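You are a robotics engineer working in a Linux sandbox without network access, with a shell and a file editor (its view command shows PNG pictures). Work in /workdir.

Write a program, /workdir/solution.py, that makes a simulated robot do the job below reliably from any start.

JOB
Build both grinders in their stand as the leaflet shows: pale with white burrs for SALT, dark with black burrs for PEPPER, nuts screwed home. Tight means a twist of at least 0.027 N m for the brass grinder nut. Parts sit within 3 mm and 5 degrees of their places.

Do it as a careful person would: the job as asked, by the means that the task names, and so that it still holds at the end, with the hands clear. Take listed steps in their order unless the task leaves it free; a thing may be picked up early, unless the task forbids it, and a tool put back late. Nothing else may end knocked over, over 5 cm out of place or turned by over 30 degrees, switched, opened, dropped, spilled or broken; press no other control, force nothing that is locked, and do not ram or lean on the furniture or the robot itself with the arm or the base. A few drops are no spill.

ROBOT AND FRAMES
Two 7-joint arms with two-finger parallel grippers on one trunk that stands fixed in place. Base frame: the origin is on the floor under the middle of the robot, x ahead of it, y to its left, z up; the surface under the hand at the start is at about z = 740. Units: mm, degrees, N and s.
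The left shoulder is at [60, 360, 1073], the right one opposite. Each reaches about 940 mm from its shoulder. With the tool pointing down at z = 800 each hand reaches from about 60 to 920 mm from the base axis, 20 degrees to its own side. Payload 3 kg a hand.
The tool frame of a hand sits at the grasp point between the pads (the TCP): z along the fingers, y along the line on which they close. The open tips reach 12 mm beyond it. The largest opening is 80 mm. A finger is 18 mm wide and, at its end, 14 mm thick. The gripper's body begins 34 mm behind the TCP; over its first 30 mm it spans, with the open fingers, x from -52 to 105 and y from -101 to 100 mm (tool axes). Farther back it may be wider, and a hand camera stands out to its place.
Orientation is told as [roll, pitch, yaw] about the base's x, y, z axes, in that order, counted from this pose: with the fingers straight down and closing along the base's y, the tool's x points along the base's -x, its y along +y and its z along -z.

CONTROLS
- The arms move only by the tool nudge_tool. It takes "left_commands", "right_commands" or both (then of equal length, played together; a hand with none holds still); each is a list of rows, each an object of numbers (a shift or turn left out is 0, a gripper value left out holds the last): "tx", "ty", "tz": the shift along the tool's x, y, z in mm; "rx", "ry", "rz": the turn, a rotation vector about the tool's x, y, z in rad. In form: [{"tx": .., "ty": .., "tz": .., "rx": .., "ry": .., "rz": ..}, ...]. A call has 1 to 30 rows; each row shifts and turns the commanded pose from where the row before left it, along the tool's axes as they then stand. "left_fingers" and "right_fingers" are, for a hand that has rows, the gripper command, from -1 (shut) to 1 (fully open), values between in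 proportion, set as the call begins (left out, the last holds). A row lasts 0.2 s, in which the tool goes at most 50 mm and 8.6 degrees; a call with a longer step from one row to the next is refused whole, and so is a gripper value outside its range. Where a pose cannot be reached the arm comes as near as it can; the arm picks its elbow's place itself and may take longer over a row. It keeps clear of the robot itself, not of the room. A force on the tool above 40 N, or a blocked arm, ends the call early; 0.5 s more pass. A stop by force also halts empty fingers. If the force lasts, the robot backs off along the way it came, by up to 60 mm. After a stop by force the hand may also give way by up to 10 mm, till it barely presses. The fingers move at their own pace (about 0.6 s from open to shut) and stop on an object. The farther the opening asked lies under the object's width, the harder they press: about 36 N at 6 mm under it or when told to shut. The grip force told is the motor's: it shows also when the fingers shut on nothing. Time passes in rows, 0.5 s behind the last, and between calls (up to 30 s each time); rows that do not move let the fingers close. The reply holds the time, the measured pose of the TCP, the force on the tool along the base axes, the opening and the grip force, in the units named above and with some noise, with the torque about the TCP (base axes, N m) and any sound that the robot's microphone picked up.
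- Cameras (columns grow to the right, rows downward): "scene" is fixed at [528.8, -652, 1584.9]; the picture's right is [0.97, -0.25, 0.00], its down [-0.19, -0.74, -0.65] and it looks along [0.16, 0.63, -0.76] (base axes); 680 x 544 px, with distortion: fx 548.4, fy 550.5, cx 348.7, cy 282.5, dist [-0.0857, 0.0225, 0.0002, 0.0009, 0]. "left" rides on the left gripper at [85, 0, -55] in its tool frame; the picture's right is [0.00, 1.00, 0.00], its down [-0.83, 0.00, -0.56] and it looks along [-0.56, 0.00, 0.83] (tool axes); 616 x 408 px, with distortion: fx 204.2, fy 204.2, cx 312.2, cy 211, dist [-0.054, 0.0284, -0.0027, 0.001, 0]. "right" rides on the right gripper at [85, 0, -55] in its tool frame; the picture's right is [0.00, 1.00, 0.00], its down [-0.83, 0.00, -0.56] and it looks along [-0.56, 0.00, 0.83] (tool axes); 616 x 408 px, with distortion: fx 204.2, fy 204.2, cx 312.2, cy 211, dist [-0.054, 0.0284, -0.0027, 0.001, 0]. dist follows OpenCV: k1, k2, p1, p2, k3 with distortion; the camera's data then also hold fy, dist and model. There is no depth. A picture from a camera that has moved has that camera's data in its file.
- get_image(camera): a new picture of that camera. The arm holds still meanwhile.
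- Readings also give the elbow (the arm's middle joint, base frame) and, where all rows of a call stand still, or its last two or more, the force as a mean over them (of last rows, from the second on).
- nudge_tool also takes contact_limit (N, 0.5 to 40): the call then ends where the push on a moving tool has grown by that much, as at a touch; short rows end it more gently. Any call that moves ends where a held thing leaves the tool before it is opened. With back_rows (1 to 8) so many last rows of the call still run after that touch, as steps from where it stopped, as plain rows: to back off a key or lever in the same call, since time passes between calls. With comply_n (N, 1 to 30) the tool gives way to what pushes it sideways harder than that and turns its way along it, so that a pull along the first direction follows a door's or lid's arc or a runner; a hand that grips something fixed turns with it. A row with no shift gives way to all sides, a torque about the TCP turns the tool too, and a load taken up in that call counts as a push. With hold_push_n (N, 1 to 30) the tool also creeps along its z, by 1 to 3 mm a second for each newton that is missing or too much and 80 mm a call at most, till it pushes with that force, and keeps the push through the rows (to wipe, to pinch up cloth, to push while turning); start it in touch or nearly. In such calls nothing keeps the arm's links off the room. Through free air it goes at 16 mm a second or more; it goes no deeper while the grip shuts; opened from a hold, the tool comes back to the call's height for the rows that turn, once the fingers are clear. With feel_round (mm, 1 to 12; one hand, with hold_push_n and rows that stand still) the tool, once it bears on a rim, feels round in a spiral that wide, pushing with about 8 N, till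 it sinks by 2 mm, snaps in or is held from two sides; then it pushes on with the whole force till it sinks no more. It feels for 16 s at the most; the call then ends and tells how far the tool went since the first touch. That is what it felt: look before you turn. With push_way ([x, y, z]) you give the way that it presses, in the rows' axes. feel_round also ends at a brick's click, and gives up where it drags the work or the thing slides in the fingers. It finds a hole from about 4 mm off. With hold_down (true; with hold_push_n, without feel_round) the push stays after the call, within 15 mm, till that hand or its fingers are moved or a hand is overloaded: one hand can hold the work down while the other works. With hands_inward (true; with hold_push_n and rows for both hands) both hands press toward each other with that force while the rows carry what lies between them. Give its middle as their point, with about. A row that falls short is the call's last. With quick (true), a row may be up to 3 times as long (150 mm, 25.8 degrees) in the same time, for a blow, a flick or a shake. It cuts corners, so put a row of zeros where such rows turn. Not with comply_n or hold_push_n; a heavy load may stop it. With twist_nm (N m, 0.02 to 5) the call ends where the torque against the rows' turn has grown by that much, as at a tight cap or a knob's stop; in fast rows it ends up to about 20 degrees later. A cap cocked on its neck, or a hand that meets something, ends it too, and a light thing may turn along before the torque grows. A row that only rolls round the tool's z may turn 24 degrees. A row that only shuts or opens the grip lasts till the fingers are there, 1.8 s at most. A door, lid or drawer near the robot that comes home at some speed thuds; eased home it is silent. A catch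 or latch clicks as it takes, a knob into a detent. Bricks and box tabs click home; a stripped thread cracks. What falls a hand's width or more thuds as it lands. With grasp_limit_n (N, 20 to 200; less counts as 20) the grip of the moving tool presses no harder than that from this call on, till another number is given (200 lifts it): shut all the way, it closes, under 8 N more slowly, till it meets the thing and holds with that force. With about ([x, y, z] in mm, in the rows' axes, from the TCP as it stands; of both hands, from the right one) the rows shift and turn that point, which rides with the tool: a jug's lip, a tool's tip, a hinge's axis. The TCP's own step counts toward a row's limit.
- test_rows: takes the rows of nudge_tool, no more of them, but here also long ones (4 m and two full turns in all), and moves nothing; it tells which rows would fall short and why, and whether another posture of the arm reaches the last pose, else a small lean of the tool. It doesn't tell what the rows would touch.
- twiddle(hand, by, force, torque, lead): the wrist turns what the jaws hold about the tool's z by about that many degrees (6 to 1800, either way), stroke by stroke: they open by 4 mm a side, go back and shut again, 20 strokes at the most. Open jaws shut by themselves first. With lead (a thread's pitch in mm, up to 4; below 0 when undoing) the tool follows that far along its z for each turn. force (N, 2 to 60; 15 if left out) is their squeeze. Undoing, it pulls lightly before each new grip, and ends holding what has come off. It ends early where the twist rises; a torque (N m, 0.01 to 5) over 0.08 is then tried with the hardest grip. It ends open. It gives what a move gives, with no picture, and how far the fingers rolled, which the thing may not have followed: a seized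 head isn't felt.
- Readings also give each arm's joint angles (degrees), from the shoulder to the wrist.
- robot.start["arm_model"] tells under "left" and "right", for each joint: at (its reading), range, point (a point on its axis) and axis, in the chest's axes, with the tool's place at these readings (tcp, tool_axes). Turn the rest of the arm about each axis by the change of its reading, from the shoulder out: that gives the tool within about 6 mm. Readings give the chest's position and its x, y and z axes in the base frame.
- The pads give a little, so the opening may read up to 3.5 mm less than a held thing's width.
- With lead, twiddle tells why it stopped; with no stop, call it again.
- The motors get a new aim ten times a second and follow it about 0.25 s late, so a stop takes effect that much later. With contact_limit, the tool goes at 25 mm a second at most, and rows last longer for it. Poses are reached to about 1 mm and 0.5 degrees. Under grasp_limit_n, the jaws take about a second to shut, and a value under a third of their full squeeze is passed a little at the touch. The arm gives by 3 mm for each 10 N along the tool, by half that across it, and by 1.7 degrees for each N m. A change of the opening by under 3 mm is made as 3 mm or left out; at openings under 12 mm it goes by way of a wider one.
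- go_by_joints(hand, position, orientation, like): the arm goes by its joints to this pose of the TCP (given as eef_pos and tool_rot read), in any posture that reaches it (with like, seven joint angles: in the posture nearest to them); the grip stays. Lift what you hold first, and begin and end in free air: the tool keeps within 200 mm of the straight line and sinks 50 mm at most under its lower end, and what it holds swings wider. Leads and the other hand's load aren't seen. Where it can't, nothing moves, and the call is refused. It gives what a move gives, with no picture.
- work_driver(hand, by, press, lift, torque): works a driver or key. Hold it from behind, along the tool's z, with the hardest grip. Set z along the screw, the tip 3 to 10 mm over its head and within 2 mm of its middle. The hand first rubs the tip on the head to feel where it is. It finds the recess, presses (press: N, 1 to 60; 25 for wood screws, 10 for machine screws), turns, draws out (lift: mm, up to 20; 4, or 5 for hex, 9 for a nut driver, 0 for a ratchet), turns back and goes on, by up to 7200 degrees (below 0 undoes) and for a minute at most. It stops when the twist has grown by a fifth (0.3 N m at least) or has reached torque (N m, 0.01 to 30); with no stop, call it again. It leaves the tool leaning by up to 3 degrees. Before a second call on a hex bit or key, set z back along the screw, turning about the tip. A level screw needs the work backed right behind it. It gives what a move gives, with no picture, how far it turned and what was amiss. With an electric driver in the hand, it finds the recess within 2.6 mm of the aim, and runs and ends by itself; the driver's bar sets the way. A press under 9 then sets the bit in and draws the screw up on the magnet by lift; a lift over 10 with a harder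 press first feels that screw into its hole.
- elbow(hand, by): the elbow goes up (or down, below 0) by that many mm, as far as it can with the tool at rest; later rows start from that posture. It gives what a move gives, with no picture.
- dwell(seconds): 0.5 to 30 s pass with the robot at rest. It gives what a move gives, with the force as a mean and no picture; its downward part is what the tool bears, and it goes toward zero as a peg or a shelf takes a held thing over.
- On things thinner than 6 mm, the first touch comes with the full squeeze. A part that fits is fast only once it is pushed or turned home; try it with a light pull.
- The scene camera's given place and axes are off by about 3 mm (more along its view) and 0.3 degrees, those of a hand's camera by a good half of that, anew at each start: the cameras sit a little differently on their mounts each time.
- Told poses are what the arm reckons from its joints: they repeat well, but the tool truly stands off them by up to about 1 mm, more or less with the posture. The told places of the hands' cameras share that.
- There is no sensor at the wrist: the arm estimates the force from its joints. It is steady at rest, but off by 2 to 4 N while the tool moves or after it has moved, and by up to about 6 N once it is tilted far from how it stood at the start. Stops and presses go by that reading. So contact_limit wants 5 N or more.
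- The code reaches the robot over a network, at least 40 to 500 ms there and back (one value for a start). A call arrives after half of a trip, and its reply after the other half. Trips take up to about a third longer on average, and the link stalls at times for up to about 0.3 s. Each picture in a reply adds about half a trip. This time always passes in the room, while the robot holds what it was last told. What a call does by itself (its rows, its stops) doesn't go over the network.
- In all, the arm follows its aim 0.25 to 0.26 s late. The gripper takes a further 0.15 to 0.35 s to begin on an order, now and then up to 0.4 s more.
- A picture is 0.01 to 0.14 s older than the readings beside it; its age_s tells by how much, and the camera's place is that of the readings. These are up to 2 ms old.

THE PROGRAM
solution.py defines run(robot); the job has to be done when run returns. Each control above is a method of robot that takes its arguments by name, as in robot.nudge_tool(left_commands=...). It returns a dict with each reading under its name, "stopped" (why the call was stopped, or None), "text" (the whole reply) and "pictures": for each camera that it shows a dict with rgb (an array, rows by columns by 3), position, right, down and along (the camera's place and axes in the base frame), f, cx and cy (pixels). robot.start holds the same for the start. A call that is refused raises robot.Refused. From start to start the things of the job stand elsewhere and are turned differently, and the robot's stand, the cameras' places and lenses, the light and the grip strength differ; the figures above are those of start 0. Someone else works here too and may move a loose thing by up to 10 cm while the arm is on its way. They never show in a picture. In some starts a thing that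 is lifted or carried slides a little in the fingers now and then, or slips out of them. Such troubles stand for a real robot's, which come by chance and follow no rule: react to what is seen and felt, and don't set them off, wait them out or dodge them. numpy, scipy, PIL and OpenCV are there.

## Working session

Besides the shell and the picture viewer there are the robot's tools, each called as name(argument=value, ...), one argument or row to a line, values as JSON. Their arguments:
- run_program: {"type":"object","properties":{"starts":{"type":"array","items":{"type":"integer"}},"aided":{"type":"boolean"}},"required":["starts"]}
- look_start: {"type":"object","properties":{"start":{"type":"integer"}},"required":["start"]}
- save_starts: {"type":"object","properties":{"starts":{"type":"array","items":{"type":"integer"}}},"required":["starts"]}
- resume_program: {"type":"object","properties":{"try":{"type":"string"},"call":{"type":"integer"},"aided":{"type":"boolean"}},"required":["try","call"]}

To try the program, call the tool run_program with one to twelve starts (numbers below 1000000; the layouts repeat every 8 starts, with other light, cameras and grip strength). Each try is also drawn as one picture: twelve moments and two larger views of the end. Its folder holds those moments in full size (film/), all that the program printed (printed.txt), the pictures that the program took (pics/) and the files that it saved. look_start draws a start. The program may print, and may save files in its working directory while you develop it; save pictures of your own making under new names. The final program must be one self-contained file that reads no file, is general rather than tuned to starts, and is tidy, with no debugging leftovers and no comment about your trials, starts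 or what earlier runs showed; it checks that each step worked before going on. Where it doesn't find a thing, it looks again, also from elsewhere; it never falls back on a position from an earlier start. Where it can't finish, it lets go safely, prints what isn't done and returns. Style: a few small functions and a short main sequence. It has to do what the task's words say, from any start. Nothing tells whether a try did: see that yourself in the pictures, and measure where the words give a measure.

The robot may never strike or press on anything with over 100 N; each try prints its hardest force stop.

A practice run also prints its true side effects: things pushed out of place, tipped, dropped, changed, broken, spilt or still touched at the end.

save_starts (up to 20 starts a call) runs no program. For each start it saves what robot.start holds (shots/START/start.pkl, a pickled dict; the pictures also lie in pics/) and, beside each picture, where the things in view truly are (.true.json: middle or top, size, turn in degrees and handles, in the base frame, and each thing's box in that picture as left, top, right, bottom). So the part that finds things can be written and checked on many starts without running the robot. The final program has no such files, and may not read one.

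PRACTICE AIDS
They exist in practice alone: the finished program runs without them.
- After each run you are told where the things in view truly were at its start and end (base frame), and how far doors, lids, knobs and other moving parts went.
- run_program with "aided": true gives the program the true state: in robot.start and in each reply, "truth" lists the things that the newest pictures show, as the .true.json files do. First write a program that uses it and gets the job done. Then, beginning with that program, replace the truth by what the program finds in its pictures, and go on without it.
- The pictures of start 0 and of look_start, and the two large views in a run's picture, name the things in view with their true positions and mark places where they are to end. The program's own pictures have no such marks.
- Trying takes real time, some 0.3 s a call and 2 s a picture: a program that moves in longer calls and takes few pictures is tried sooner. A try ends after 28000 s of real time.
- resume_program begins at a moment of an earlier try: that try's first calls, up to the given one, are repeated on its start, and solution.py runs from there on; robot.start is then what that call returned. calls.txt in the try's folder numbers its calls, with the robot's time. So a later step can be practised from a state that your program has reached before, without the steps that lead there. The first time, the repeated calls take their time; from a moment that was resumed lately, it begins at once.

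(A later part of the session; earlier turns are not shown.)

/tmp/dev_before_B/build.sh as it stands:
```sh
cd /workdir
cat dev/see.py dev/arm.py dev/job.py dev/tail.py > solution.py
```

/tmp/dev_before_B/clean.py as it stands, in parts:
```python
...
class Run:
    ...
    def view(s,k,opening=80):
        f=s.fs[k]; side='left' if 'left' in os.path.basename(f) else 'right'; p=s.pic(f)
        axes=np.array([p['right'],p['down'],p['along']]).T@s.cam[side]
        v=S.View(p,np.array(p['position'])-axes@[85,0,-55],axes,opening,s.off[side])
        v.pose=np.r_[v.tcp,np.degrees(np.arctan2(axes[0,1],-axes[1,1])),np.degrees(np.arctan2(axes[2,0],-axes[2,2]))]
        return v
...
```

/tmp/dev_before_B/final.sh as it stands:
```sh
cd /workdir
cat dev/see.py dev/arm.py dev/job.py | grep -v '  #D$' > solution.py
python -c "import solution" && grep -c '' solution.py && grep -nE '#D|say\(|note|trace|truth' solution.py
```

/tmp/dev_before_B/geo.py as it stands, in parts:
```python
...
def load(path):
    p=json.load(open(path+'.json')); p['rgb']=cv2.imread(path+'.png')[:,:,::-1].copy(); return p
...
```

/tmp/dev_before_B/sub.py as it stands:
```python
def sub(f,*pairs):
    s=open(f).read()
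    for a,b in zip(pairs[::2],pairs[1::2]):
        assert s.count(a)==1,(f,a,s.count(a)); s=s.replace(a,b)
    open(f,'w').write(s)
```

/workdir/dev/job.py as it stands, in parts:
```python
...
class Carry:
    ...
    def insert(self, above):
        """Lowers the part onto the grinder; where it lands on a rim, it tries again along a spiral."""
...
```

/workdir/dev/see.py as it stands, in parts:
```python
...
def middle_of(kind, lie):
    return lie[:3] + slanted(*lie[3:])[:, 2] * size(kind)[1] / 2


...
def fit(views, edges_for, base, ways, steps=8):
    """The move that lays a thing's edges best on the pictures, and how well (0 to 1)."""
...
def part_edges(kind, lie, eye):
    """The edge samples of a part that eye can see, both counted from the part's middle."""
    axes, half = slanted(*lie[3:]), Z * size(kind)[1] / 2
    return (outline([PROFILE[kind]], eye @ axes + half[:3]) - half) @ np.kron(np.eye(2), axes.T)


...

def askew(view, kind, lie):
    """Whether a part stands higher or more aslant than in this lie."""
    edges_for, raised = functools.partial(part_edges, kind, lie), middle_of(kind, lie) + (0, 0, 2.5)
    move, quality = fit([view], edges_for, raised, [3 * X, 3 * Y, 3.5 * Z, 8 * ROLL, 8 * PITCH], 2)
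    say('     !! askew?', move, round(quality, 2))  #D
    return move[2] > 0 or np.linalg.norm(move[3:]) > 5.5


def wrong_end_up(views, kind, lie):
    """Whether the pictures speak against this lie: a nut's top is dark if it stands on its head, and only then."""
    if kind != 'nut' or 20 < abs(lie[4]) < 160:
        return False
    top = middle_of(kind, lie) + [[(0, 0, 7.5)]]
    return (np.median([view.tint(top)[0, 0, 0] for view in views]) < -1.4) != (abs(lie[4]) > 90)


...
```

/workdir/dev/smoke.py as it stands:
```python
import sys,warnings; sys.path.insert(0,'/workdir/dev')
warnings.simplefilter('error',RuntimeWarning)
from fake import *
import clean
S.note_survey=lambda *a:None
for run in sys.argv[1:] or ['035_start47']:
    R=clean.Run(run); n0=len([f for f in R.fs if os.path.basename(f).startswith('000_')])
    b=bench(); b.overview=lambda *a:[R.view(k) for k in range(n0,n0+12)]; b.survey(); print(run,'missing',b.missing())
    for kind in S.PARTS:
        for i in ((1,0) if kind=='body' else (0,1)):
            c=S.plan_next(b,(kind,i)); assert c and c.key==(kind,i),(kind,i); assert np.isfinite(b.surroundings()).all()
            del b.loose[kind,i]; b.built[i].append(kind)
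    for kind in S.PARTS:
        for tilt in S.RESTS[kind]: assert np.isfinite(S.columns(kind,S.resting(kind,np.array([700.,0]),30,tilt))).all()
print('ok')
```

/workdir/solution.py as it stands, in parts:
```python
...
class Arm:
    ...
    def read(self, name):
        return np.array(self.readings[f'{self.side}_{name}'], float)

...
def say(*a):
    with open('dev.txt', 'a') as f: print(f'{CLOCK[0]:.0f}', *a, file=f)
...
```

```bash
cd /workdir && sed -n '/TROUBLE/,$p' runs/043_start14/dev.txt | cut -c1-170 | head -20; cat > /tmp/cock2.py <<'E'
import sys,pickle; sys.path.insert(0,'/workdir/dev')
from clean import *
X,Y,Z,ROLL,PITCH,YAW=np.eye(6)
for run in sorted(glob.glob('/workdir/runs/043_*')):
    R=Run(os.path.basename(run)); n0=len([f for f in R.fs if os.path.basename(f).startswith('000_')])
    for e in pickle.load(open(run+'/log.pkl','rb')):
        if e['tag']!='drop': continue
        v=R.view(n0+e['n'],68); seat=e['lie']; m=S.middle_of('foot',seat)
        t=min([t for t in e['truth'] if t['name']=='grinder foot'],key=lambda t:np.linalg.norm(t['centre']-m))
        ed=lambda eye:S.part_edges('foot',seat,eye)
        a,qa=S.fit([v],ed,m,[3*X,3*Y,1.5*Z],3)
        b,qb=S.fit([v],ed,m+(0,0,4.5),[4*X,4*Y,1*Z,9*ROLL,9*PITCH],3)
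        c,qc=S.fit([v],ed,m+(0,0,2.5),[3*X,3*Y,3.5*Z,9*ROLL,9*PITCH],3)
        print(run[-7:],'tilt',t['tilt'],'home',a[:3],round(qa,3),'high',b[:5]+4.5*Z[:5],round(qb,3),'free',c[:5]+2.5*Z[:5],round(qc,3))
E
python /tmp/cock2.py
```

```text
139 !! TROUBLE it sits askew
248    INSPECT ('foot', 1) [651.2 -43.4 743.6] [  2.2 180.3] q 0.27 views 6 err [-20.8 -54.4  -7.4] true tilt 0
288    INSPECT ('foot', 1) [651.2 -43.3 743.4] [  4.  180.2] q 0.27 views 6 err [-20.8 -54.3  -7.6] true tilt 0
330    INSPECT ('foot', 1) [651.5 -43.8 744.6] [  7.9 179.6] q 0.26 views 6 err [-20.5 -54.8  -6.4] true tilt 0
370    INSPECT ('foot', 1) [651.6 -43.9 745.8] [  4.4 181.2] q 0.26 views 6 err [-20.4 -54.9  -5.2] true tilt 0
412    INSPECT ('foot', 1) [651.6 -43.9 745.4] [  1.3 180.4] q 0.26 views 6 err [-20.4 -54.9  -5.6] true tilt 0
412 SURVEY stand [800. -46. 740.] -95.4 0.53 max err 1.7 clutter 606 !! MISSING ('foot', 1)
432    shows foot 0.16 0.44 !! ABSENT
521    INSPECT ('foot', 1) [671.6  11.8 751. ] [0. 0.] q 0.51 views 6 err [-0.4  0.8  0. ] true tilt 0
521 SURVEY stand [799.6 -45.8 740. ] -95.3 0.54 max err 1.7 clutter 500
521 PLAN ('foot', 1) left [671.6  11.8 764.4 -29.7  30. ] [795.  -95.5 778.4 -41.8  30. ]  [  0.    0.  -24.4] 30
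532    hover q 0.49 w 69.9 err [-0.6  1.3  0. ] t0
534    low q 0.48 w 69.9 err [0.1 0.5 0. ] t0
540    grip 52.8 54 [ -0.3   0.  -24.8]
540    watch q 0.41 w 52.8 slid 0.0 err [0.3 0.4 0.3] t0
547    watch q 0.41 w 52.8 slid 0.0 err [0.7 0.6 0.6] t0
547      stand [0.2 0.3] 0.1 0.61
552    watch q 0.42 w 52.8 slid 0.0 err [0.3 0.9 0.2] t0
552      stand [ 0.  -0.1] -0.1 0.62
560      push 0.6 [795.4 -95.8 779.4 -42.   29.8] [-0.2  0.6  0.4]
start10 tilt 0 home [-0.73  0.91  0.64] 0.525 high [-0.14  0.1   2.99 -1.3   3.41] 0.497 free [-1.56  1.04  0.33 -0.56  3.06] 0.535
start10 tilt 0 home [-1.13 -0.94  0.56] 0.532 high [ 1.06 -0.11  3.15  1.21 -2.18] 0.496 free [-1.65 -1.12  0.12 -0.81  0.85] 0.54
start10 tilt 0 home [-0.29 -1.06  0.9 ] 0.544 high [ 1.21 -0.16  3.34  2.77  0.43] 0.505 free [-0.55 -1.23  0.69 -0.49  0.52] 0.548
start11 tilt 0 home [-1.33  0.47  0.11] 0.553 high [-0.62 -0.66  2.99 -3.52  3.65] 0.508 free [-1.96  0.71 -0.26 -0.15  1.91] 0.564
start11 tilt 0 home [ 1.   -0.82  0.69] 0.515 high [ 1.19 -0.76  2.99 -3.36  3.3 ] 0.494 free [-0.6  -1.49 -0.83 -2.05  1.98] 0.522
start12 tilt 0 home [0.76 0.75 0.21] 0.519 high [ 1.75  0.65  3.04 -1.92  2.87] 0.487 free [-0.37  0.23 -0.83 -1.72  1.53] 0.532
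start13 tilt 0 home [-1.98  0.33  0.89] 0.518 high [-0.76 -0.9   3.32 -2.94  1.09] 0.485 free [-2.72  0.72  0.09  1.08  1.6 ] 0.53
start13 tilt 0 home [-0.95 -0.8  -0.39] 0.544 high [ 1.17 -0.63  2.99 -3.9  -1.81] 0.501 free [-1.79 -1.31 -0.91 -1.97  1.3 ] 0.554
start14 tilt 9 home [-2.07  1.66  0.55] 0.419 high [-2.64  1.44  3.7   3.43  8.23] 0.454 free [-2.67  1.51  3.63  3.55  8.23] 0.453
start15 tilt 0 home [-0.08 -1.   -0.79] 0.495 high [ 2.67 -0.63  3.36 -3.13 -0.43] 0.451 free [-0.46 -1.18 -0.5  -1.2   1.91] 0.503
_start9 tilt 0 home [ 0.09 -0.34  1.03] 0.569 high [ 0.33 -1.01  3.31 -1.2   4.36] 0.518 free [-0.78 -0.12  0.55  0.36  2.43] 0.581
_start9 tilt 10 home [-0.62 -0.05  2.08] 0.472 high [ 1.81  1.49  3.96  9.   -4.07] 0.549 free [-0.98  0.81  1.49  8.9  -2.02] 0.546
```

```bash
cd /workdir && python - <<'E'
import sys; sys.path.insert(0,'dev')
from sub import sub
s=open('dev/see.py').read(); a=s.index('def askew('); b=s.index('def wrong_end_up(')
s=s[:a]+'''def askew(view, kind, lie):
    """Whether the picture fits a part that stands on a rim, raised and aslant, better than one in this lie."""
    edges_for, middle = functools.partial(part_edges, kind, lie), middle_of(kind, lie)
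    _, level = fit([view], edges_for, middle, [3 * X, 3 * Y, 1.5 * Z], 3)
    _, raised = fit([view], edges_for, middle + (0, 0, 4.5), [4 * X, 4 * Y, Z, 9 * ROLL, 9 * PITCH], 3)
    say('     askew?', round(level, 3), round(raised, 3))  #D
    return raised > level


'''+s[b:]
open('dev/see.py','w').write(s)
E
sh dev/build.sh && python dev/smoke.py 035_start47 035_start51 && sh dev/final.sh && cp solution.py /tmp/final_B.py && rm -rf /tmp/dev_B && cp -r dev /tmp/dev_B && awk 'length>130' solution.py | wc -l && python -m pyflakes solution.py 2>&1 | head
```

```text
035_start47 missing []
035_start51 missing []
ok
1281
```

run_program(
  starts=[56,57,58,59,60,61,62,63,64,65],
)

```text
start 56: the program ran to its end; ended at 1242 s after 680 calls; force stops 0; side effects: none; picture: runs/044_start56/film.png
truly, at the start (base frame, mm): grinder stand middle [774.0, -31.0, 751.0], turned -74.0 degrees; grinder foot middle [640.0, 118.0, 751.0], turned -84.0 degrees; white burr shaft middle [861.0, -310.0, 818.0], turned -86.0 degrees; white burr ring middle [654.0, 252.0, 749.0], turned -58.0 degrees; grinder spring middle [829.0, 127.0, 751.0], turned -107.0 degrees; pale grinder body middle [895.0, 302.0, 785.0], turned -94.0 degrees; pale grinder crown middle [784.0, 278.0, 759.0], turned -73.0 degrees; grinder foot middle [646.0, -42.0, 751.0], turned -58.0 degrees; black burr shaft middle [856.0, -240.0, 818.0], turned -86.0 degrees; black burr ring middle [632.0, -233.0, 749.0], turned -67.0 degrees; grinder spring middle [809.0, -176.0, 751.0], turned -97.0 degrees; dark grinder body middle [813.0, 193.0, 785.0], turned -80.0 degrees; dark grinder crown middle [707.0, -288.0, 759.0], turned -72.0 degrees; brass grinder nut middle [886.0,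 370.0, 748.0], turned -130.0 degrees; brass grinder nut middle [752.0, -381.0, 748.0], turned -68.0 degrees; drying rack arm middle [761.0, 528.0, 760.0], turned -90.0 degrees
truly, at the end (base frame, mm): grinder stand middle [774.0, -31.0, 751.0], turned -74.0 degrees; grinder foot middle [760.0, 17.0, 765.0], turned 161.0 degrees; pale grinder body middle [761.0, 18.0, 815.0], turned -117.0 degrees; pale grinder crown middle [761.0, 17.0, 872.0], turned -93.0 degrees; grinder foot middle [787.0, -78.0, 765.0], turned -57.0 degrees; black burr shaft middle [787.0, -78.0, 831.0], turned -42.0 degrees; dark grinder body middle [788.0, -78.0, 815.0], turned -39.0 degrees; dark grinder crown middle [787.0, -78.0, 872.0], turned -38.0 degrees; brass grinder nut middle [761.0, 17.0, 901.0], turned -166.0 degrees; brass grinder nut middle [787.0, -78.0, 901.0], turned -45.0 degrees; drying rack arm middle [761.0, 528.0, 760.0], turned -90.0 degrees; drying rack arm middle [761.0, 573.0, 760.0], turned -90.0 degrees; drying rack arm middle [761.0, 618.0, 760.0], turned -90.0 degrees; pizza box lid flap middle [780.0, -592.0, 741.0], turned to 0.0 degrees (shut 90.0, open 0.0); shaft block middle [858.0, -275.0, 749.0], turned -86.0 degrees; dowel rest middle [765.0, 640.0, 750.0], turned -90.0 degrees
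truly, parts that move: pizza box lid flap turns from 90 (shut) to 0 (open) degrees: 0 at the start, 0 to 0 on the way, 0 at the end
The foot for SALT: a part has been moved
SALT: built
PEPPER: built

start 57: the program ran to its end; ended at 1186 s after 612 calls; force stops 0; side effects: none; picture: runs/044_start57/film.png
truly, at the start (base frame, mm): grinder stand middle [758.0, -1.0, 751.0], turned -119.0 degrees; grinder foot middle [665.0, 177.0, 751.0], turned -83.0 degrees; white burr shaft middle [856.0, -281.0, 818.0], turned -94.0 degrees; white burr ring middle [681.0, 270.0, 749.0], turned -91.0 degrees; grinder spring middle [813.0, 178.0, 751.0], turned -104.0 degrees; pale grinder body middle [902.0, 324.0, 785.0], turned -79.0 degrees; pale grinder crown middle [746.0, 245.0, 759.0], turned -105.0 degrees; grinder foot middle [626.0, -187.0, 751.0], turned -103.0 degrees; black burr shaft middle [861.0, -211.0, 818.0], turned -94.0 degrees; black burr ring middle [693.0, -197.0, 749.0], turned -88.0 degrees; grinder spring middle [775.0, -186.0, 751.0], turned -58.0 degrees; dark grinder body middle [880.0, 205.0, 785.0], turned -113.0 degrees; dark grinder crown middle [725.0, -281.0, 759.0], turned -54.0 degrees; brass grinder nut middle [634.0, 282.0, 748.0], turned -66.0 degrees; brass grinder nut middle [675.0, -379.0, 748.0], turned -61.0 degrees; shaft block middle [859.0, -246.0, 749.0], turned -94.0 degrees
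truly, at the end (base frame, mm): grinder stand middle [758.0, -1.0, 751.0], turned -119.0 degrees; grinder foot middle [782.0, 43.0, 765.0], turned -91.0 degrees; pale grinder body middle [782.0, 43.0, 815.0], turned -120.0 degrees; pale grinder crown middle [782.0, 43.0, 872.0], turned -87.0 degrees; grinder foot middle [734.0, -44.0, 765.0], turned -95.0 degrees; black burr shaft middle [734.0, -44.0, 830.0], turned -40.0 degrees; dark grinder body middle [734.0, -44.0, 815.0], turned -134.0 degrees; dark grinder crown middle [734.0, -44.0, 872.0], turned -36.0 degrees; brass grinder nut middle [782.0, 43.0, 901.0], turned -86.0 degrees; brass grinder nut middle [734.0, -44.0, 901.0], turned -31.0 degrees; pizza box lid flap middle [780.0, -592.0, 741.0], turned to 0.0 degrees (shut 90.0, open 0.0); shaft block middle [859.0, -245.0, 749.0], turned -94.0 degrees; pizza box left lid wing middle [672.0, -701.0, 741.0], turned to 0.0 degrees (shut 90.0, open 0.0); pizza box lid middle [780.0, -704.0, 741.0], turned to 0.0 degrees (shut 90.0, open 0.0)
truly, parts that move: pizza box lid flap turns from 90 (shut) to 0 (open) degrees: 0 at the start, 0 to 0 on the way, 0 at the end; pizza box left lid wing turns from 90 (shut) to 0 (open) degrees: 0 at the start, 0 to 0 on the way, 0 at the end; pizza box lid turns from 90 (shut) to 0 (open) degrees: 0 at the start, 0 to 0 on the way, 0 at the end
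SALT: built
PEPPER: built

start 58: the program ran to its end; ended at 1304 s after 624 calls; force stops 0; side effects: none; picture: runs/044_start58/film.png
truly, at the start (base frame, mm): grinder stand middle [770.0, -1.0, 751.0], turned -118.0 degrees; grinder foot middle [627.0, 104.0, 751.0], turned -116.0 degrees; white burr shaft middle [852.0, -321.0, 818.0], turned -96.0 degrees; white burr ring middle [672.0, 284.0, 749.0], turned -64.0 degrees; grinder spring middle [806.0, 140.0, 751.0], turned -116.0 degrees; pale grinder body middle [916.0, 318.0, 785.0], turned -74.0 degrees; pale grinder crown middle [747.0, 248.0, 759.0], turned -95.0 degrees; grinder foot middle [641.0, -180.0, 751.0], turned -54.0 degrees; black burr shaft middle [860.0, -251.0, 818.0], turned -96.0 degrees; black burr ring middle [715.0, -317.0, 749.0], turned -88.0 degrees; grinder spring middle [774.0, -176.0, 751.0], turned -123.0 degrees; dark grinder body middle [882.0, 238.0, 785.0], turned -97.0 degrees; dark grinder crown middle [751.0, -239.0, 759.0], turned -77.0 degrees; brass grinder nut middle [684.0, 372.0, 748.0], turned -53.0 degrees; brass grinder nut middle [627.0, -342.0, 748.0], turned -121.0 degrees
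truly, at the end (base frame, mm): grinder stand middle [770.0, -1.0, 751.0], turned -118.0 degrees; grinder foot middle [793.0, 43.0, 765.0], turned -115.0 degrees; pale grinder body middle [793.0, 42.0, 815.0], turned -104.0 degrees; pale grinder crown middle [793.0, 43.0, 872.0], turned -77.0 degrees; grinder foot middle [746.0, -46.0, 765.0], turned -47.0 degrees; black burr shaft middle [747.0, -45.0, 831.0], turned -64.0 degrees; dark grinder body middle [747.0, -45.0, 815.0], turned -127.0 degrees; dark grinder crown middle [748.0, -45.0, 872.0], turned -61.0 degrees; brass grinder nut middle [793.0, 42.0, 901.0], turned -84.0 degrees; brass grinder nut middle [748.0, -45.0, 901.0], turned -98.0 degrees; drying rack arm middle [761.0, 528.0, 760.0], turned -90.0 degrees; drying rack arm middle [761.0, 573.0, 760.0], turned -90.0 degrees; drying rack arm middle [761.0, 618.0, 760.0], turned -90.0 degrees; pizza box lid flap middle [780.0, -592.0, 741.0], turned to 0.0 degrees (shut 90.0, open 0.0); shaft block middle [856.0, -286.0, 749.0], turned -96.0 degrees; dowel rest middle [765.0, 640.0, 750.0], turned -90.0 degrees
truly, parts that move: pizza box lid flap turns from 90 (shut) to 0 (open) degrees: 0 at the start, 0 to 0 on the way, 0 at the end
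SALT: built
PEPPER: built

start 59: the program ran to its end; ended at 1576 s after 754 calls; force stops 0; side effects: none; picture: runs/044_start59/film.png
truly, at the start (base frame, mm): grinder stand middle [751.0, -5.0, 751.0], turned -72.0 degrees; grinder foot middle [624.0, 141.0, 751.0], turned -111.0 degrees; white burr shaft middle [899.0, -243.0, 818.0], turned -93.0 degrees; white burr ring middle [716.0, 292.0, 749.0], turned -110.0 degrees; grinder spring middle [682.0, 160.0, 751.0], turned -93.0 degrees; pale grinder body middle [941.0, 270.0, 785.0], turned -58.0 degrees; pale grinder crown middle [844.0, 216.0, 759.0], turned -83.0 degrees; grinder foot middle [628.0, -90.0, 751.0], turned -111.0 degrees; black burr shaft middle [903.0, -173.0, 818.0], turned -93.0 degrees; black burr ring middle [696.0, -254.0, 749.0], turned -89.0 degrees; grinder spring middle [719.0, -210.0, 751.0], turned -71.0 degrees; dark grinder body middle [892.0, 137.0, 785.0], turned -107.0 degrees; dark grinder crown middle [801.0, -259.0, 759.0], turned -85.0 degrees; brass grinder nut middle [686.0, 368.0, 748.0], turned -111.0 degrees; brass grinder nut middle [737.0, -390.0, 748.0], turned -79.0 degrees; pizza box left lid wing middle [672.0, -701.0, 741.0], turned to 0.0 degrees (shut 90.0, open 0.0)
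truly, at the end (base frame, mm): grinder stand middle [751.0, -5.0, 751.0], turned -72.0 degrees; grinder foot middle [737.0, 42.0, 765.0], turned -114.0 degrees; pale grinder body middle [738.0, 43.0, 815.0], turned -77.0 degrees; pale grinder crown middle [738.0, 43.0, 872.0], turned -99.0 degrees; grinder foot middle [767.0, -52.0, 765.0], turned -101.0 degrees; black burr shaft middle [767.0, -51.0, 830.0], turned -54.0 degrees; dark grinder body middle [767.0, -51.0, 815.0], turned -38.0 degrees; dark grinder crown middle [767.0, -51.0, 872.0], turned -51.0 degrees; brass grinder nut middle [738.0, 43.0, 901.0], turned -142.0 degrees; brass grinder nut middle [767.0, -51.0, 901.0], turned -56.0 degrees; drying rack arm middle [761.0, 528.0, 760.0], turned -90.0 degrees; drying rack arm middle [761.0, 573.0, 760.0], turned -90.0 degrees; drying rack arm middle [761.0, 618.0, 760.0], turned -90.0 degrees; pizza box lid flap middle [780.0, -592.0, 741.0], turned to 0.0 degrees (shut 90.0, open 0.0); drying rack arm middle [761.0, 663.0, 760.0], turned -90.0 degrees; dowel rest middle [765.0, 640.0, 750.0], turned -90.0 degrees
truly, parts that move: pizza box left lid wing turns from 90 (shut) to 0 (open) degrees: 0 at the start, 0 to 0 on the way, 0 at the end; pizza box lid flap turns from 90 (shut) to 0 (open) degrees: 0 at the start, 0 to 0 on the way, 0 at the end
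The foot for PEPPER: it sits askew
The body for PEPPER: a part has been moved
SALT: built
PEPPER: built

start 60: the program ran to its end; ended at 2616 s after 1246 calls; force stops 0; side effects: none; picture: runs/044_start60/film.png
truly, at the start (base frame, mm): grinder stand middle [796.0, -44.0, 751.0], turned -113.0 degrees; grinder foot middle [697.0, 143.0, 751.0], turned -89.0 degrees; white burr shaft middle [864.0, -289.0, 818.0], turned -91.0 degrees; white burr ring middle [633.0, 185.0, 749.0], turned -94.0 degrees; grinder spring middle [670.0, 88.0, 751.0], turned -66.0 degrees; pale grinder body middle [945.0, 263.0, 785.0], turned -91.0 degrees; pale grinder crown middle [748.0, 289.0, 759.0], turned -101.0 degrees; grinder foot middle [654.0, -128.0, 751.0], turned -99.0 degrees; black burr shaft middle [865.0, -219.0, 818.0], turned -91.0 degrees; black burr ring middle [643.0, -224.0, 749.0], turned -97.0 degrees; grinder spring middle [684.0, -192.0, 751.0], turned -88.0 degrees; dark grinder body middle [855.0, 249.0, 785.0], turned -78.0 degrees; dark grinder crown middle [742.0, -258.0, 759.0], turned -68.0 degrees; brass grinder nut middle [792.0, 399.0, 748.0], turned -122.0 degrees; brass grinder nut middle [640.0, -280.0, 748.0], turned -94.0 degrees; shaft block middle [865.0, -254.0, 749.0], turned -91.0 degrees
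truly, at the end (base frame, mm): grinder stand middle [796.0, -44.0, 751.0], turned -113.0 degrees; grinder foot middle [817.0, 3.0, 765.0], turned -124.0 degrees; pale grinder body middle [818.0, 2.0, 815.0], turned -120.0 degrees; pale grinder crown middle [818.0, 2.0, 872.0], turned 78.0 degrees; grinder foot middle [776.0, -89.0, 765.0], turned -71.0 degrees; black burr shaft middle [775.0, -89.0, 831.0], turned -59.0 degrees; dark grinder body middle [776.0, -88.0, 815.0], turned -85.0 degrees; dark grinder crown middle [775.0, -88.0, 872.0], turned -56.0 degrees; brass grinder nut middle [818.0, 2.0, 901.0], turned -151.0 degrees; brass grinder nut middle [775.0, -88.0, 901.0], turned -85.0 degrees; drying rack arm middle [761.0, 528.0, 760.0], turned -90.0 degrees; drying rack arm middle [761.0, 573.0, 760.0], turned -90.0 degrees; drying rack arm middle [761.0, 618.0, 760.0], turned -90.0 degrees; pizza box lid flap middle [780.0, -592.0, 741.0], turned to 0.0 degrees (shut 90.0, open 0.0); drying rack arm middle [761.0, 663.0, 760.0], turned -90.0 degrees; dowel rest middle [765.0, 640.0, 750.0], turned -90.0 degrees
truly, parts that move: pizza box lid flap turns from 90 (shut) to 0 (open) degrees: 0 at the start, 0 to 0 on the way, 0 at the end; pizza box left lid wing turns from 90 (shut) to 0 (open) degrees: 0 at the start, 0 to 0 on the way, 0 at the end
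The crown for SALT: it does not go onto the square
The crown for SALT: it slipped out of the left hand
The crown for SALT: it slipped out of the left hand
The nut for SALT: it slipped out of the left hand
SALT: built
PEPPER: built

start 61: the program ran to its end; ended at 1704 s after 798 calls; force stops 0; side effects: none; picture: runs/044_start61/film.png
truly, at the start (base frame, mm): grinder stand middle [751.0, -7.0, 751.0], turned -69.0 degrees; grinder foot middle [638.0, 165.0, 751.0], turned -82.0 degrees; white burr shaft middle [883.0, -197.0, 818.0], turned -94.0 degrees; white burr ring middle [620.0, 236.0, 749.0], turned -115.0 degrees; grinder spring middle [792.0, 160.0, 751.0], turned -57.0 degrees; pale grinder body middle [861.0, 341.0, 785.0], turned -113.0 degrees; pale grinder crown middle [763.0, 289.0, 759.0], turned -73.0 degrees; grinder foot middle [624.0, -182.0, 751.0], turned -105.0 degrees; black burr shaft middle [887.0, -127.0, 818.0], turned -94.0 degrees; black burr ring middle [800.0, -182.0, 749.0], turned -104.0 degrees; grinder spring middle [718.0, -186.0, 751.0], turned -82.0 degrees; dark grinder body middle [859.0, 238.0, 785.0], turned -100.0 degrees; dark grinder crown middle [762.0, -289.0, 759.0], turned -97.0 degrees; brass grinder nut middle [724.0, 222.0, 748.0], turned -81.0 degrees; brass grinder nut middle [799.0, -387.0, 748.0], turned -89.0 degrees; drying rack arm middle [761.0, 708.0, 760.0], turned -90.0 degrees
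truly, at the end (base frame, mm): grinder stand middle [751.0, -7.0, 751.0], turned -69.0 degrees; grinder foot middle [734.0, 41.0, 765.0], turned -80.0 degrees; pale grinder body middle [733.0, 42.0, 815.0], turned -138.0 degrees; pale grinder crown middle [733.0, 41.0, 872.0], turned -119.0 degrees; grinder foot middle [769.0, -54.0, 765.0], turned -89.0 degrees; black burr shaft middle [768.0, -55.0, 830.0], turned -62.0 degrees; dark grinder body middle [769.0, -55.0, 815.0], turned -102.0 degrees; dark grinder crown middle [768.0, -55.0, 872.0], turned -59.0 degrees; brass grinder nut middle [733.0, 41.0, 901.0], turned -103.0 degrees; brass grinder nut middle [768.0, -55.0, 901.0], turned -64.0 degrees; drying rack arm middle [761.0, 528.0, 760.0], turned -90.0 degrees; drying rack arm middle [761.0, 573.0, 760.0], turned -90.0 degrees; drying rack arm middle [761.0, 618.0, 760.0], turned -90.0 degrees; pizza box lid flap middle [780.0, -592.0, 741.0], turned to 0.0 degrees (shut 90.0, open 0.0); drying rack arm middle [761.0, 663.0, 760.0], turned -90.0 degrees; dowel rest middle [765.0, 640.0, 750.0], turned -90.0 degrees
truly, parts that move: pizza box lid flap turns from 90 (shut) to 0 (open) degrees: 0 at the start, 0 to 0 on the way, 0 at the end
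The ring for SALT: a part has been moved
The body for PEPPER: it slipped out of the left hand
SALT: built
PEPPER: built

start 62: the program ran to its end; ended at 1713 s after 915 calls; force stops 0; side effects: none; picture: runs/044_start62/film.png
truly, at the start (base frame, mm): grinder stand middle [800.0, -47.0, 751.0], turned -96.0 degrees; grinder foot middle [682.0, 97.0, 751.0], turned -61.0 degrees; white burr shaft middle [898.0, -236.0, 818.0], turned -91.0 degrees; white burr ring middle [621.0, 222.0, 749.0], turned -87.0 degrees; grinder spring middle [776.0, 208.0, 751.0], turned -70.0 degrees; pale grinder body middle [887.0, 310.0, 785.0], turned -85.0 degrees; pale grinder crown middle [694.0, 192.0, 759.0], turned -97.0 degrees; grinder foot middle [651.0, -44.0, 751.0], turned -122.0 degrees; black burr shaft middle [899.0, -166.0, 818.0], turned -91.0 degrees; black burr ring middle [600.0, -201.0, 749.0], turned -93.0 degrees; grinder spring middle [730.0, -221.0, 751.0], turned -98.0 degrees; dark grinder body middle [837.0, 167.0, 785.0], turned -104.0 degrees; dark grinder crown middle [684.0, -278.0, 759.0], turned -105.0 degrees; brass grinder nut middle [643.0, 359.0, 748.0], turned -91.0 degrees; brass grinder nut middle [787.0, -398.0, 748.0], turned -126.0 degrees
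truly, at the end (base frame, mm): grinder stand middle [800.0, -47.0, 751.0], turned -96.0 degrees; grinder foot middle [805.0, 2.0, 765.0], turned -57.0 degrees; pale grinder body middle [805.0, 1.0, 815.0], turned -101.0 degrees; pale grinder crown middle [805.0, 2.0, 872.0], turned -103.0 degrees; grinder foot middle [796.0, -98.0, 765.0], turned -130.0 degrees; black burr shaft middle [797.0, -98.0, 830.0], turned -95.0 degrees; dark grinder body middle [797.0, -98.0, 815.0], turned -81.0 degrees; dark grinder crown middle [797.0, -98.0, 872.0], turned -91.0 degrees; brass grinder nut middle [805.0, 2.0, 901.0], turned -122.0 degrees; brass grinder nut middle [797.0, -98.0, 901.0], turned -106.0 degrees; drying rack arm middle [761.0, 528.0, 760.0], turned -90.0 degrees; drying rack arm middle [761.0, 573.0, 760.0], turned -90.0 degrees; drying rack arm middle [761.0, 618.0, 760.0], turned -90.0 degrees; pizza box lid flap middle [780.0, -592.0, 741.0], turned to 0.0 degrees (shut 90.0, open 0.0); dowel rest middle [765.0, 640.0, 750.0], turned -90.0 degrees; pizza box left lid wing middle [672.0, -701.0, 741.0], turned to 0.0 degrees (shut 90.0, open 0.0)
truly, parts that move: pizza box lid flap turns from 90 (shut) to 0 (open) degrees: 0 at the start, 0 to 0 on the way, 0 at the end; pizza box left lid wing turns from 90 (shut) to 0 (open) degrees: 0 at the start, 0 to 0 on the way, 0 at the end
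The foot for SALT: a part has been moved
The foot for PEPPER: a part has been moved
The foot for PEPPER: a part has been moved
The foot for PEPPER: a part has been moved
SALT: built
PEPPER: built

start 63: the program ran to its end; ended at 1242 s after 645 calls; force stops 0; side effects: none; picture: runs/044_start63/film.png
truly, at the start (base frame, mm): grinder stand middle [790.0, -44.0, 751.0], turned -77.0 degrees; grinder foot middle [630.0, 120.0, 751.0], turned -88.0 degrees; white burr shaft middle [889.0, -323.0, 818.0], turned -72.0 degrees; white burr ring middle [690.0, 238.0, 749.0], turned -98.0 degrees; grinder spring middle [818.0, 222.0, 751.0], turned -63.0 degrees; pale grinder body middle [854.0, 316.0, 785.0], turned -95.0 degrees; pale grinder crown middle [772.0, 286.0, 759.0], turned -116.0 degrees; grinder foot middle [641.0, -142.0, 751.0], turned -78.0 degrees; black burr shaft middle [867.0, -257.0, 818.0], turned -72.0 degrees; black burr ring middle [684.0, -215.0, 749.0], turned -123.0 degrees; grinder spring middle [800.0, -206.0, 751.0], turned -69.0 degrees; dark grinder body middle [890.0, 216.0, 785.0], turned -102.0 degrees; dark grinder crown middle [778.0, -263.0, 759.0], turned -84.0 degrees; brass grinder nut middle [660.0, 312.0, 748.0], turned -126.0 degrees; brass grinder nut middle [625.0, -257.0, 748.0], turned -96.0 degrees; shaft block middle [878.0, -290.0, 749.0], turned -72.0 degrees
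truly, at the end (base frame, mm): grinder stand middle [790.0, -44.0, 751.0], turned -77.0 degrees; grinder foot middle [779.0, 3.0, 765.0], turned -89.0 degrees; pale grinder body middle [779.0, 3.0, 815.0], turned -117.0 degrees; pale grinder crown middle [779.0, 3.0, 872.0], turned -133.0 degrees; grinder foot middle [801.0, -93.0, 765.0], turned -48.0 degrees; black burr shaft middle [801.0, -92.0, 830.0], turned -59.0 degrees; dark grinder body middle [801.0, -92.0, 815.0], turned -113.0 degrees; dark grinder crown middle [801.0, -92.0, 872.0], turned -54.0 degrees; brass grinder nut middle [779.0, 3.0, 901.0], turned -151.0 degrees; brass grinder nut middle [801.0, -92.0, 901.0], turned -91.0 degrees; drying rack arm middle [761.0, 528.0, 760.0], turned -90.0 degrees; drying rack arm middle [761.0, 573.0, 760.0], turned -90.0 degrees; drying rack arm middle [761.0, 618.0, 760.0], turned -90.0 degrees; pizza box lid flap middle [780.0, -592.0, 741.0], turned to 0.0 degrees (shut 90.0, open 0.0); dowel rest middle [765.0, 640.0, 750.0], turned -90.0 degrees; shaft block middle [879.0, -289.0, 749.0], turned -71.0 degrees
truly, parts that move: pizza box lid flap turns from 90 (shut) to 0 (open) degrees: 0 at the start, 0 to 0 on the way, 0 at the end
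SALT: built
PEPPER: built

start 64: the program ran to its end; ended at 1420 s after 737 calls; force stops 0; side effects: none; picture: runs/044_start64/film.png
truly, at the start (base frame, mm): grinder stand middle [774.0, -31.0, 751.0], turned -74.0 degrees; grinder foot middle [640.0, 118.0, 751.0], turned -84.0 degrees; white burr shaft middle [861.0, -310.0, 818.0], turned -86.0 degrees; white burr ring middle [654.0, 252.0, 749.0], turned -58.0 degrees; grinder spring middle [829.0, 127.0, 751.0], turned -107.0 degrees; pale grinder body middle [895.0, 302.0, 785.0], turned -94.0 degrees; pale grinder crown middle [784.0, 278.0, 759.0], turned -73.0 degrees; grinder foot middle [646.0, -42.0, 751.0], turned -58.0 degrees; black burr shaft middle [856.0, -240.0, 818.0], turned -86.0 degrees; black burr ring middle [632.0, -233.0, 749.0], turned -67.0 degrees; grinder spring middle [809.0, -176.0, 751.0], turned -97.0 degrees; dark grinder body middle [813.0, 193.0, 785.0], turned -80.0 degrees; dark grinder crown middle [707.0, -288.0, 759.0], turned -72.0 degrees; brass grinder nut middle [886.0, 370.0, 748.0], turned -130.0 degrees; brass grinder nut middle [752.0, -381.0, 748.0], turned -68.0 degrees; drying rack arm middle [761.0, 528.0, 760.0], turned -90.0 degrees
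truly, at the end (base frame, mm): grinder stand middle [774.0, -30.0, 751.0], turned -74.0 degrees; grinder foot middle [759.0, 17.0, 765.0], turned -86.0 degrees; pale grinder body middle [759.0, 17.0, 815.0], turned -116.0 degrees; pale grinder crown middle [759.0, 17.0, 872.0], turned -93.0 degrees; grinder foot middle [787.0, -78.0, 765.0], turned -55.0 degrees; black burr shaft middle [787.0, -77.0, 831.0], turned -43.0 degrees; dark grinder body middle [787.0, -77.0, 815.0], turned -39.0 degrees; dark grinder crown middle [787.0, -77.0, 872.0], turned -40.0 degrees; brass grinder nut middle [759.0, 17.0, 901.0], turned -167.0 degrees; brass grinder nut middle [787.0, -77.0, 901.0], turned -44.0 degrees; pizza box lid flap middle [780.0, -592.0, 741.0], turned to 0.0 degrees (shut 90.0, open 0.0); shaft block middle [857.0, -274.0, 749.0], turned -86.0 degrees; pizza box left lid wing middle [672.0, -701.0, 741.0], turned to 0.0 degrees (shut 90.0, open 0.0); pizza box lid middle [780.0, -704.0, 741.0], turned to 0.0 degrees (shut 90.0, open 0.0)
truly, parts that move: pizza box lid flap turns from 90 (shut) to 0 (open) degrees: 0 at the start, 0 to 0 on the way, 0 at the end; pizza box left lid wing turns from 90 (shut) to 0 (open) degrees: 0 at the start, 0 to 0 on the way, 0 at the end; pizza box lid turns from 90 (shut) to 0 (open) degrees: 0 at the start, 0 to 0 on the way, 0 at the end
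The foot for PEPPER: it slipped out of the right hand
The spring for PEPPER: a part has been moved
SALT: built
PEPPER: built

start 65: the program ran to its end; ended at 1137 s after 616 calls; force stops 0; side effects: none; picture: runs/044_start65/film.png
truly, at the start (base frame, mm): grinder stand middle [758.0, -1.0, 751.0], turned -119.0 degrees; grinder foot middle [665.0, 177.0, 751.0], turned -83.0 degrees; white burr shaft middle [856.0, -281.0, 818.0], turned -94.0 degrees; white burr ring middle [681.0, 270.0, 749.0], turned -91.0 degrees; grinder spring middle [813.0, 178.0, 751.0], turned -104.0 degrees; pale grinder body middle [902.0, 324.0, 785.0], turned -79.0 degrees; pale grinder crown middle [746.0, 245.0, 759.0], turned -105.0 degrees; grinder foot middle [626.0, -187.0, 751.0], turned -103.0 degrees; black burr shaft middle [861.0, -211.0, 818.0], turned -94.0 degrees; black burr ring middle [693.0, -197.0, 749.0], turned -88.0 degrees; grinder spring middle [775.0, -186.0, 751.0], turned -58.0 degrees; dark grinder body middle [880.0, 205.0, 785.0], turned -113.0 degrees; dark grinder crown middle [725.0, -281.0, 759.0], turned -54.0 degrees; brass grinder nut middle [634.0, 282.0, 748.0], turned -66.0 degrees; brass grinder nut middle [675.0, -379.0, 748.0], turned -61.0 degrees; shaft block middle [859.0, -246.0, 749.0], turned -94.0 degrees
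truly, at the end (base frame, mm): grinder stand middle [758.0, -1.0, 751.0], turned -119.0 degrees; grinder foot middle [784.0, 43.0, 765.0], turned -91.0 degrees; pale grinder body middle [784.0, 43.0, 815.0], turned -118.0 degrees; pale grinder crown middle [784.0, 43.0, 872.0], turned -87.0 degrees; grinder foot middle [735.0, -46.0, 765.0], turned -95.0 degrees; black burr shaft middle [735.0, -46.0, 830.0], turned -44.0 degrees; dark grinder body middle [735.0, -46.0, 815.0], turned -134.0 degrees; dark grinder crown middle [735.0, -46.0, 872.0], turned -40.0 degrees; brass grinder nut middle [784.0, 43.0, 901.0], turned -88.0 degrees; brass grinder nut middle [735.0, -46.0, 901.0], turned -39.0 degrees; drying rack arm middle [761.0, 528.0, 760.0], turned -90.0 degrees; pizza box lid flap middle [780.0, -592.0, 741.0], turned to 0.0 degrees (shut 90.0, open 0.0); shaft block middle [859.0, -245.0, 749.0], turned -94.0 degrees; pizza box left lid wing middle [672.0, -701.0, 741.0], turned to 0.0 degrees (shut 90.0, open 0.0); pizza box lid middle [780.0, -704.0, 741.0], turned to 0.0 degrees (shut 90.0, open 0.0)
truly, parts that move: pizza box lid flap turns from 90 (shut) to 0 (open) degrees: 0 at the start, 0 to 0 on the way, 0 at the end; pizza box left lid wing turns from 90 (shut) to 0 (open) degrees: 0 at the start, 0 to 0 on the way, 0 at the end; pizza box lid turns from 90 (shut) to 0 (open) degrees: 0 at the start, 0 to 0 on the way, 0 at the end
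SALT: built
PEPPER: built
```

```bash
cd /workdir && cmp solution.py /tmp/final_B.py && echo same && ls runs/044_start60 runs/044_start60/film && python - <<'E'
import cv2,glob
for s in (56,60):
    print(cv2.imread(f'runs/044_start{s}/film.png').shape)
E
for r in runs/044_*; do echo $r; cat $r/printed.txt; done
```

```text
runs/044_start56
The foot for SALT: a part has been moved
SALT: built
PEPPER: built
runs/044_start57
SALT: built
PEPPER: built
runs/044_start58
SALT: built
PEPPER: built
runs/044_start59
The foot for PEPPER: it sits askew
The body for PEPPER: a part has been moved
SALT: built
PEPPER: built
runs/044_start60
The crown for SALT: it does not go onto the square
The crown for SALT: it slipped out of the left hand
The crown for SALT: it slipped out of the left hand
The nut for SALT: it slipped out of the left hand
SALT: built
PEPPER: built
runs/044_start61
The ring for SALT: a part has been moved
The body for PEPPER: it slipped out of the left hand
SALT: built
PEPPER: built
runs/044_start62
The foot for SALT: a part has been moved
The foot for PEPPER: a part has been moved
The foot for PEPPER: a part has been moved
The foot for PEPPER: a part has been moved
SALT: built
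PEPPER: built
runs/044_start63
SALT: built
PEPPER: built
runs/044_start64
The foot for PEPPER: it slipped out of the right hand
The spring for PEPPER: a part has been moved
SALT: built
PEPPER: built
runs/044_start65
SALT: built
PEPPER: builtcmp: /tmp/final_B.py: No such file or directory
```

View /workdir/runs/044_start60/film.png

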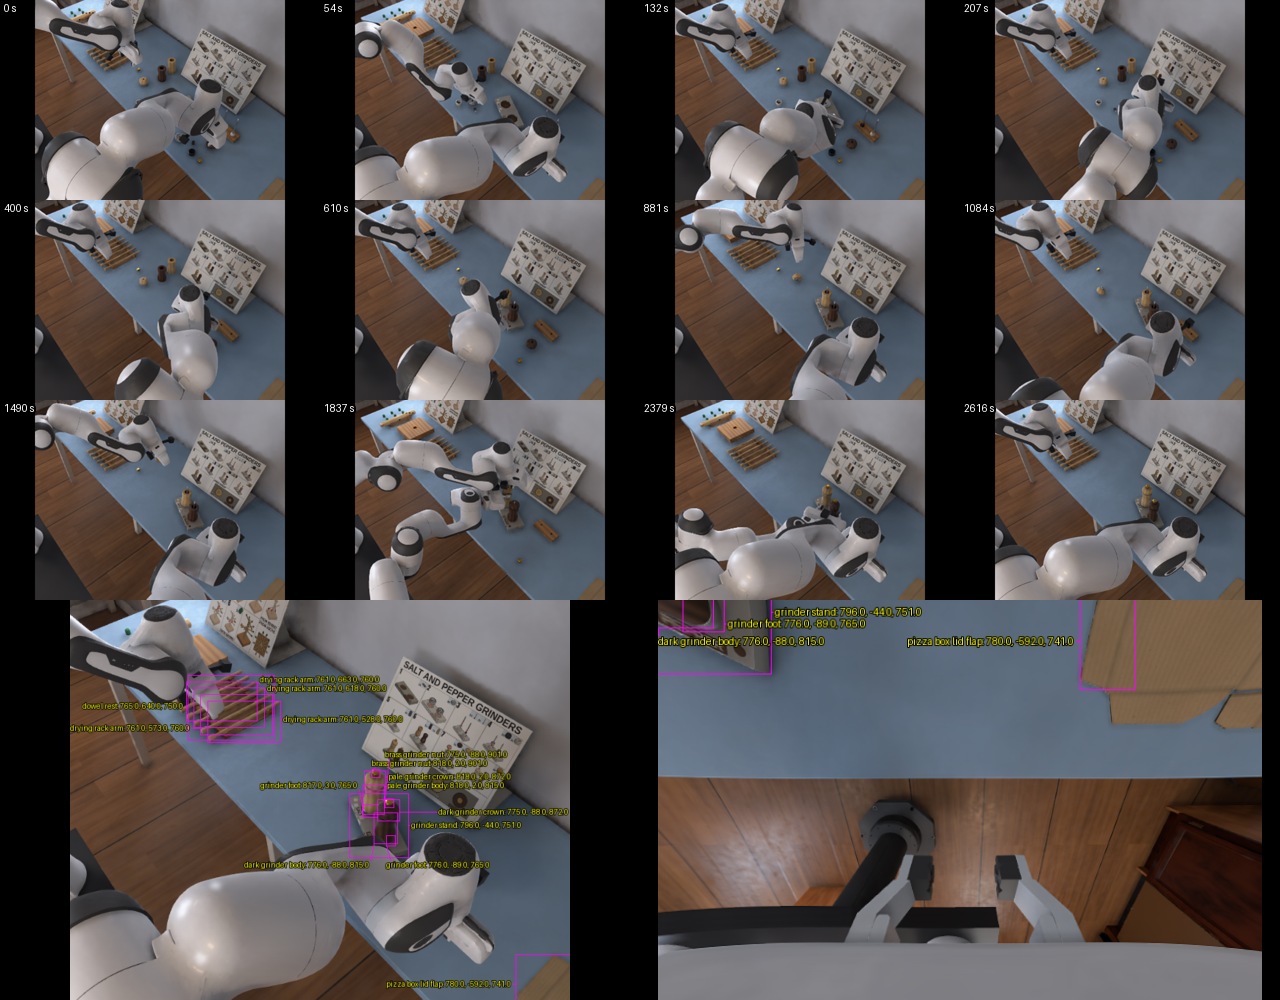

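```bash
cd /workdir && cat dev/see.py dev/arm.py dev/job.py | grep -v '  #D$' | cmp - solution.py && echo "solution.py = clean build of the sources" && cp solution.py /tmp/final_B.py; ls -l --time-style=full-iso solution.py; ls -ld --time-style=full-iso runs/044_start56; ls runs/044_start56; grep -nE '#D|say\(|note|trace|truth|open\(|pickle|maybe_drop|SHOTS' solution.py; grep -n '#' solution.py | cut -c1-170
python - <<'E'
import numpy as np
ends={56:((774,-31,-74),[(760,17),(761,18),(761,17),(761,17)],[(787,-78),(788,-78),(787,-78),(787,-78)]),
57:((758,-1,-119),[(782,43)]*4,[(734,-44)]*4),
58:((770,-1,-118),[(793,43),(793,42),(793,43),(793,42)],[(746,-46),(747,-45),(748,-45),(748,-45)]),
59:((751,-5,-72),[(737,42),(738,43),(738,43),(738,43)],[(767,-52),(767,-51),(767,-51),(767,-51)]),
60:((796,-44,-113),[(817,3),(818,2),(818,2),(818,2)],[(776,-89),(776,-88),(775,-88),(775,-88)]),
61:((751,-7,-69),[(734,41),(733,42),(733,41),(733,41)],[(769,-54),(769,-55),(768,-55),(768,-55)]),
62:((800,-47,-96),[(805,2),(805,1),(805,2),(805,2)],[(796,-98),(797,-98),(797,-98),(797,-98)]),
63:((790,-44,-77),[(779,3)]*4,[(801,-93),(801,-92),(801,-92),(801,-92)]),
64:((774,-30,-74),[(759,17)]*4,[(787,-78),(787,-77),(787,-77),(787,-77)]),
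65:((758,-1,-119),[(784,43)]*4,[(735,-46)]*4)}
for s,((x,y,a),salt,pep) in ends.items():
    u=50*np.array([np.cos(np.radians(a)),np.sin(np.radians(a))]); m=np.array([x,y])
    print(s,'off the pocket axis (foot, body, crown, nut): SALT',np.linalg.norm(salt-(m-u),axis=1).round(1),'PEPPER',np.linalg.norm(pep-(m+u),axis=1).round(1))
E
```

```text
solution.py = clean build of the sources
-rw-r--r-- 1 agent agent 61104 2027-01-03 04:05:01.695590084 +0000 solution.py
drwxr-xr-x 4 agent agent 4096 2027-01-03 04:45:13.543487047 +0000 runs/044_start56
calls.txt
film
film.png
pics
printed.txt
solution.py
16:    width: float  # where it is gripped
17:    tips: float  # how far above its underside the fingertips are
18:    entry: float  # where it meets what it goes onto
19:    stop: float  # how far down a straight push takes it
20:    seat: float  # where it ends
21:    leans: tuple  # least, best and greatest lean of the hand
34:# For a part that has fallen over: the tilts at which it can lie, and the heights along it where it can be gripped.
44:# Half sections of the round parts: (radius, height), up the outside and down the bore.
57:# Colours against the table top: (lightness, warmth, yellowness).
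64:# How each part looks from above: rings of (inner radius, outer radius, colour).
147:        self.screens = []  # level discs (x, y, z, radius) that hide what lies behind them
343:    plan['hidden'] = hidden.mean(0).filled(0)  # the share of the pictures that do not show bare table
466:CLEAR = 915.0  # nothing on the table is as tall as this
467:HIGH = 945.0  # where an empty hand travels
468:ALOFT = 1110.0  # where an arm has room to change its posture
469:REACH = 710.0  # from shoulder to wrist
517:        self.missed = []  # the poses that the hand did not get to
708:        self.loose = {}  # the lie of each loose part, by (kind, grinder)
870:        self.slant = pose[4] + lie[4]  # the hand's lean at which the part is upright
871:        self.hold = (lie - pose)[:3] @ slanted(*lie[3:])  # from the TCP to the part's underside, in the part's axes
981:            if miss > gap + 1.5:  # higher than the rim, so it has slid in the fingers
56 off the pocket axis (foot, body, crown, nut): SALT [0.2 1.2 0.8 0.8] PEPPER [1.3 1.1 1.3 1.3]
57 off the pocket axis (foot, body, crown, nut): SALT [0.4 0.4 0.4 0.4] PEPPER [0.8 0.8 0.8 0.8]
58 off the pocket axis (foot, body, crown, nut): SALT [0.5 1.2 0.5 1.2] PEPPER [1.  0.5 1.5 1.5]
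59 off the pocket axis (foot, body, crown, nut): SALT [1.6 2.5 2.5 2.5] PEPPER [0.8 1.6 1.6 1.6]
60 off the pocket axis (foot, body, crown, nut): SALT [1.8 2.5 2.5 2.5] PEPPER [1.1 2.1 2.5 2.5]
61 off the pocket axis (foot, body, crown, nut): SALT [1.6 2.3 1.3 1.3] PEPPER [0.3 1.3 1.6 1.6]
62 off the pocket axis (foot, body, crown, nut): SALT [0.8 1.7 0.8 0.8] PEPPER [1.8 2.6 2.6 2.6]
63 off the pocket axis (foot, body, crown, nut): SALT [1.7 1.7 1.7 1.7] PEPPER [0.4 0.8 0.8 0.8]
64 off the pocket axis (foot, body, crown, nut): SALT [1.6 1.6 1.6 1.6] PEPPER [0.8 1.3 1.3 1.3]
65 off the pocket axis (foot, body, crown, nut): SALT [1.8 1.8 1.8 1.8] PEPPER [1.8 1.8 1.8 1.8]
```

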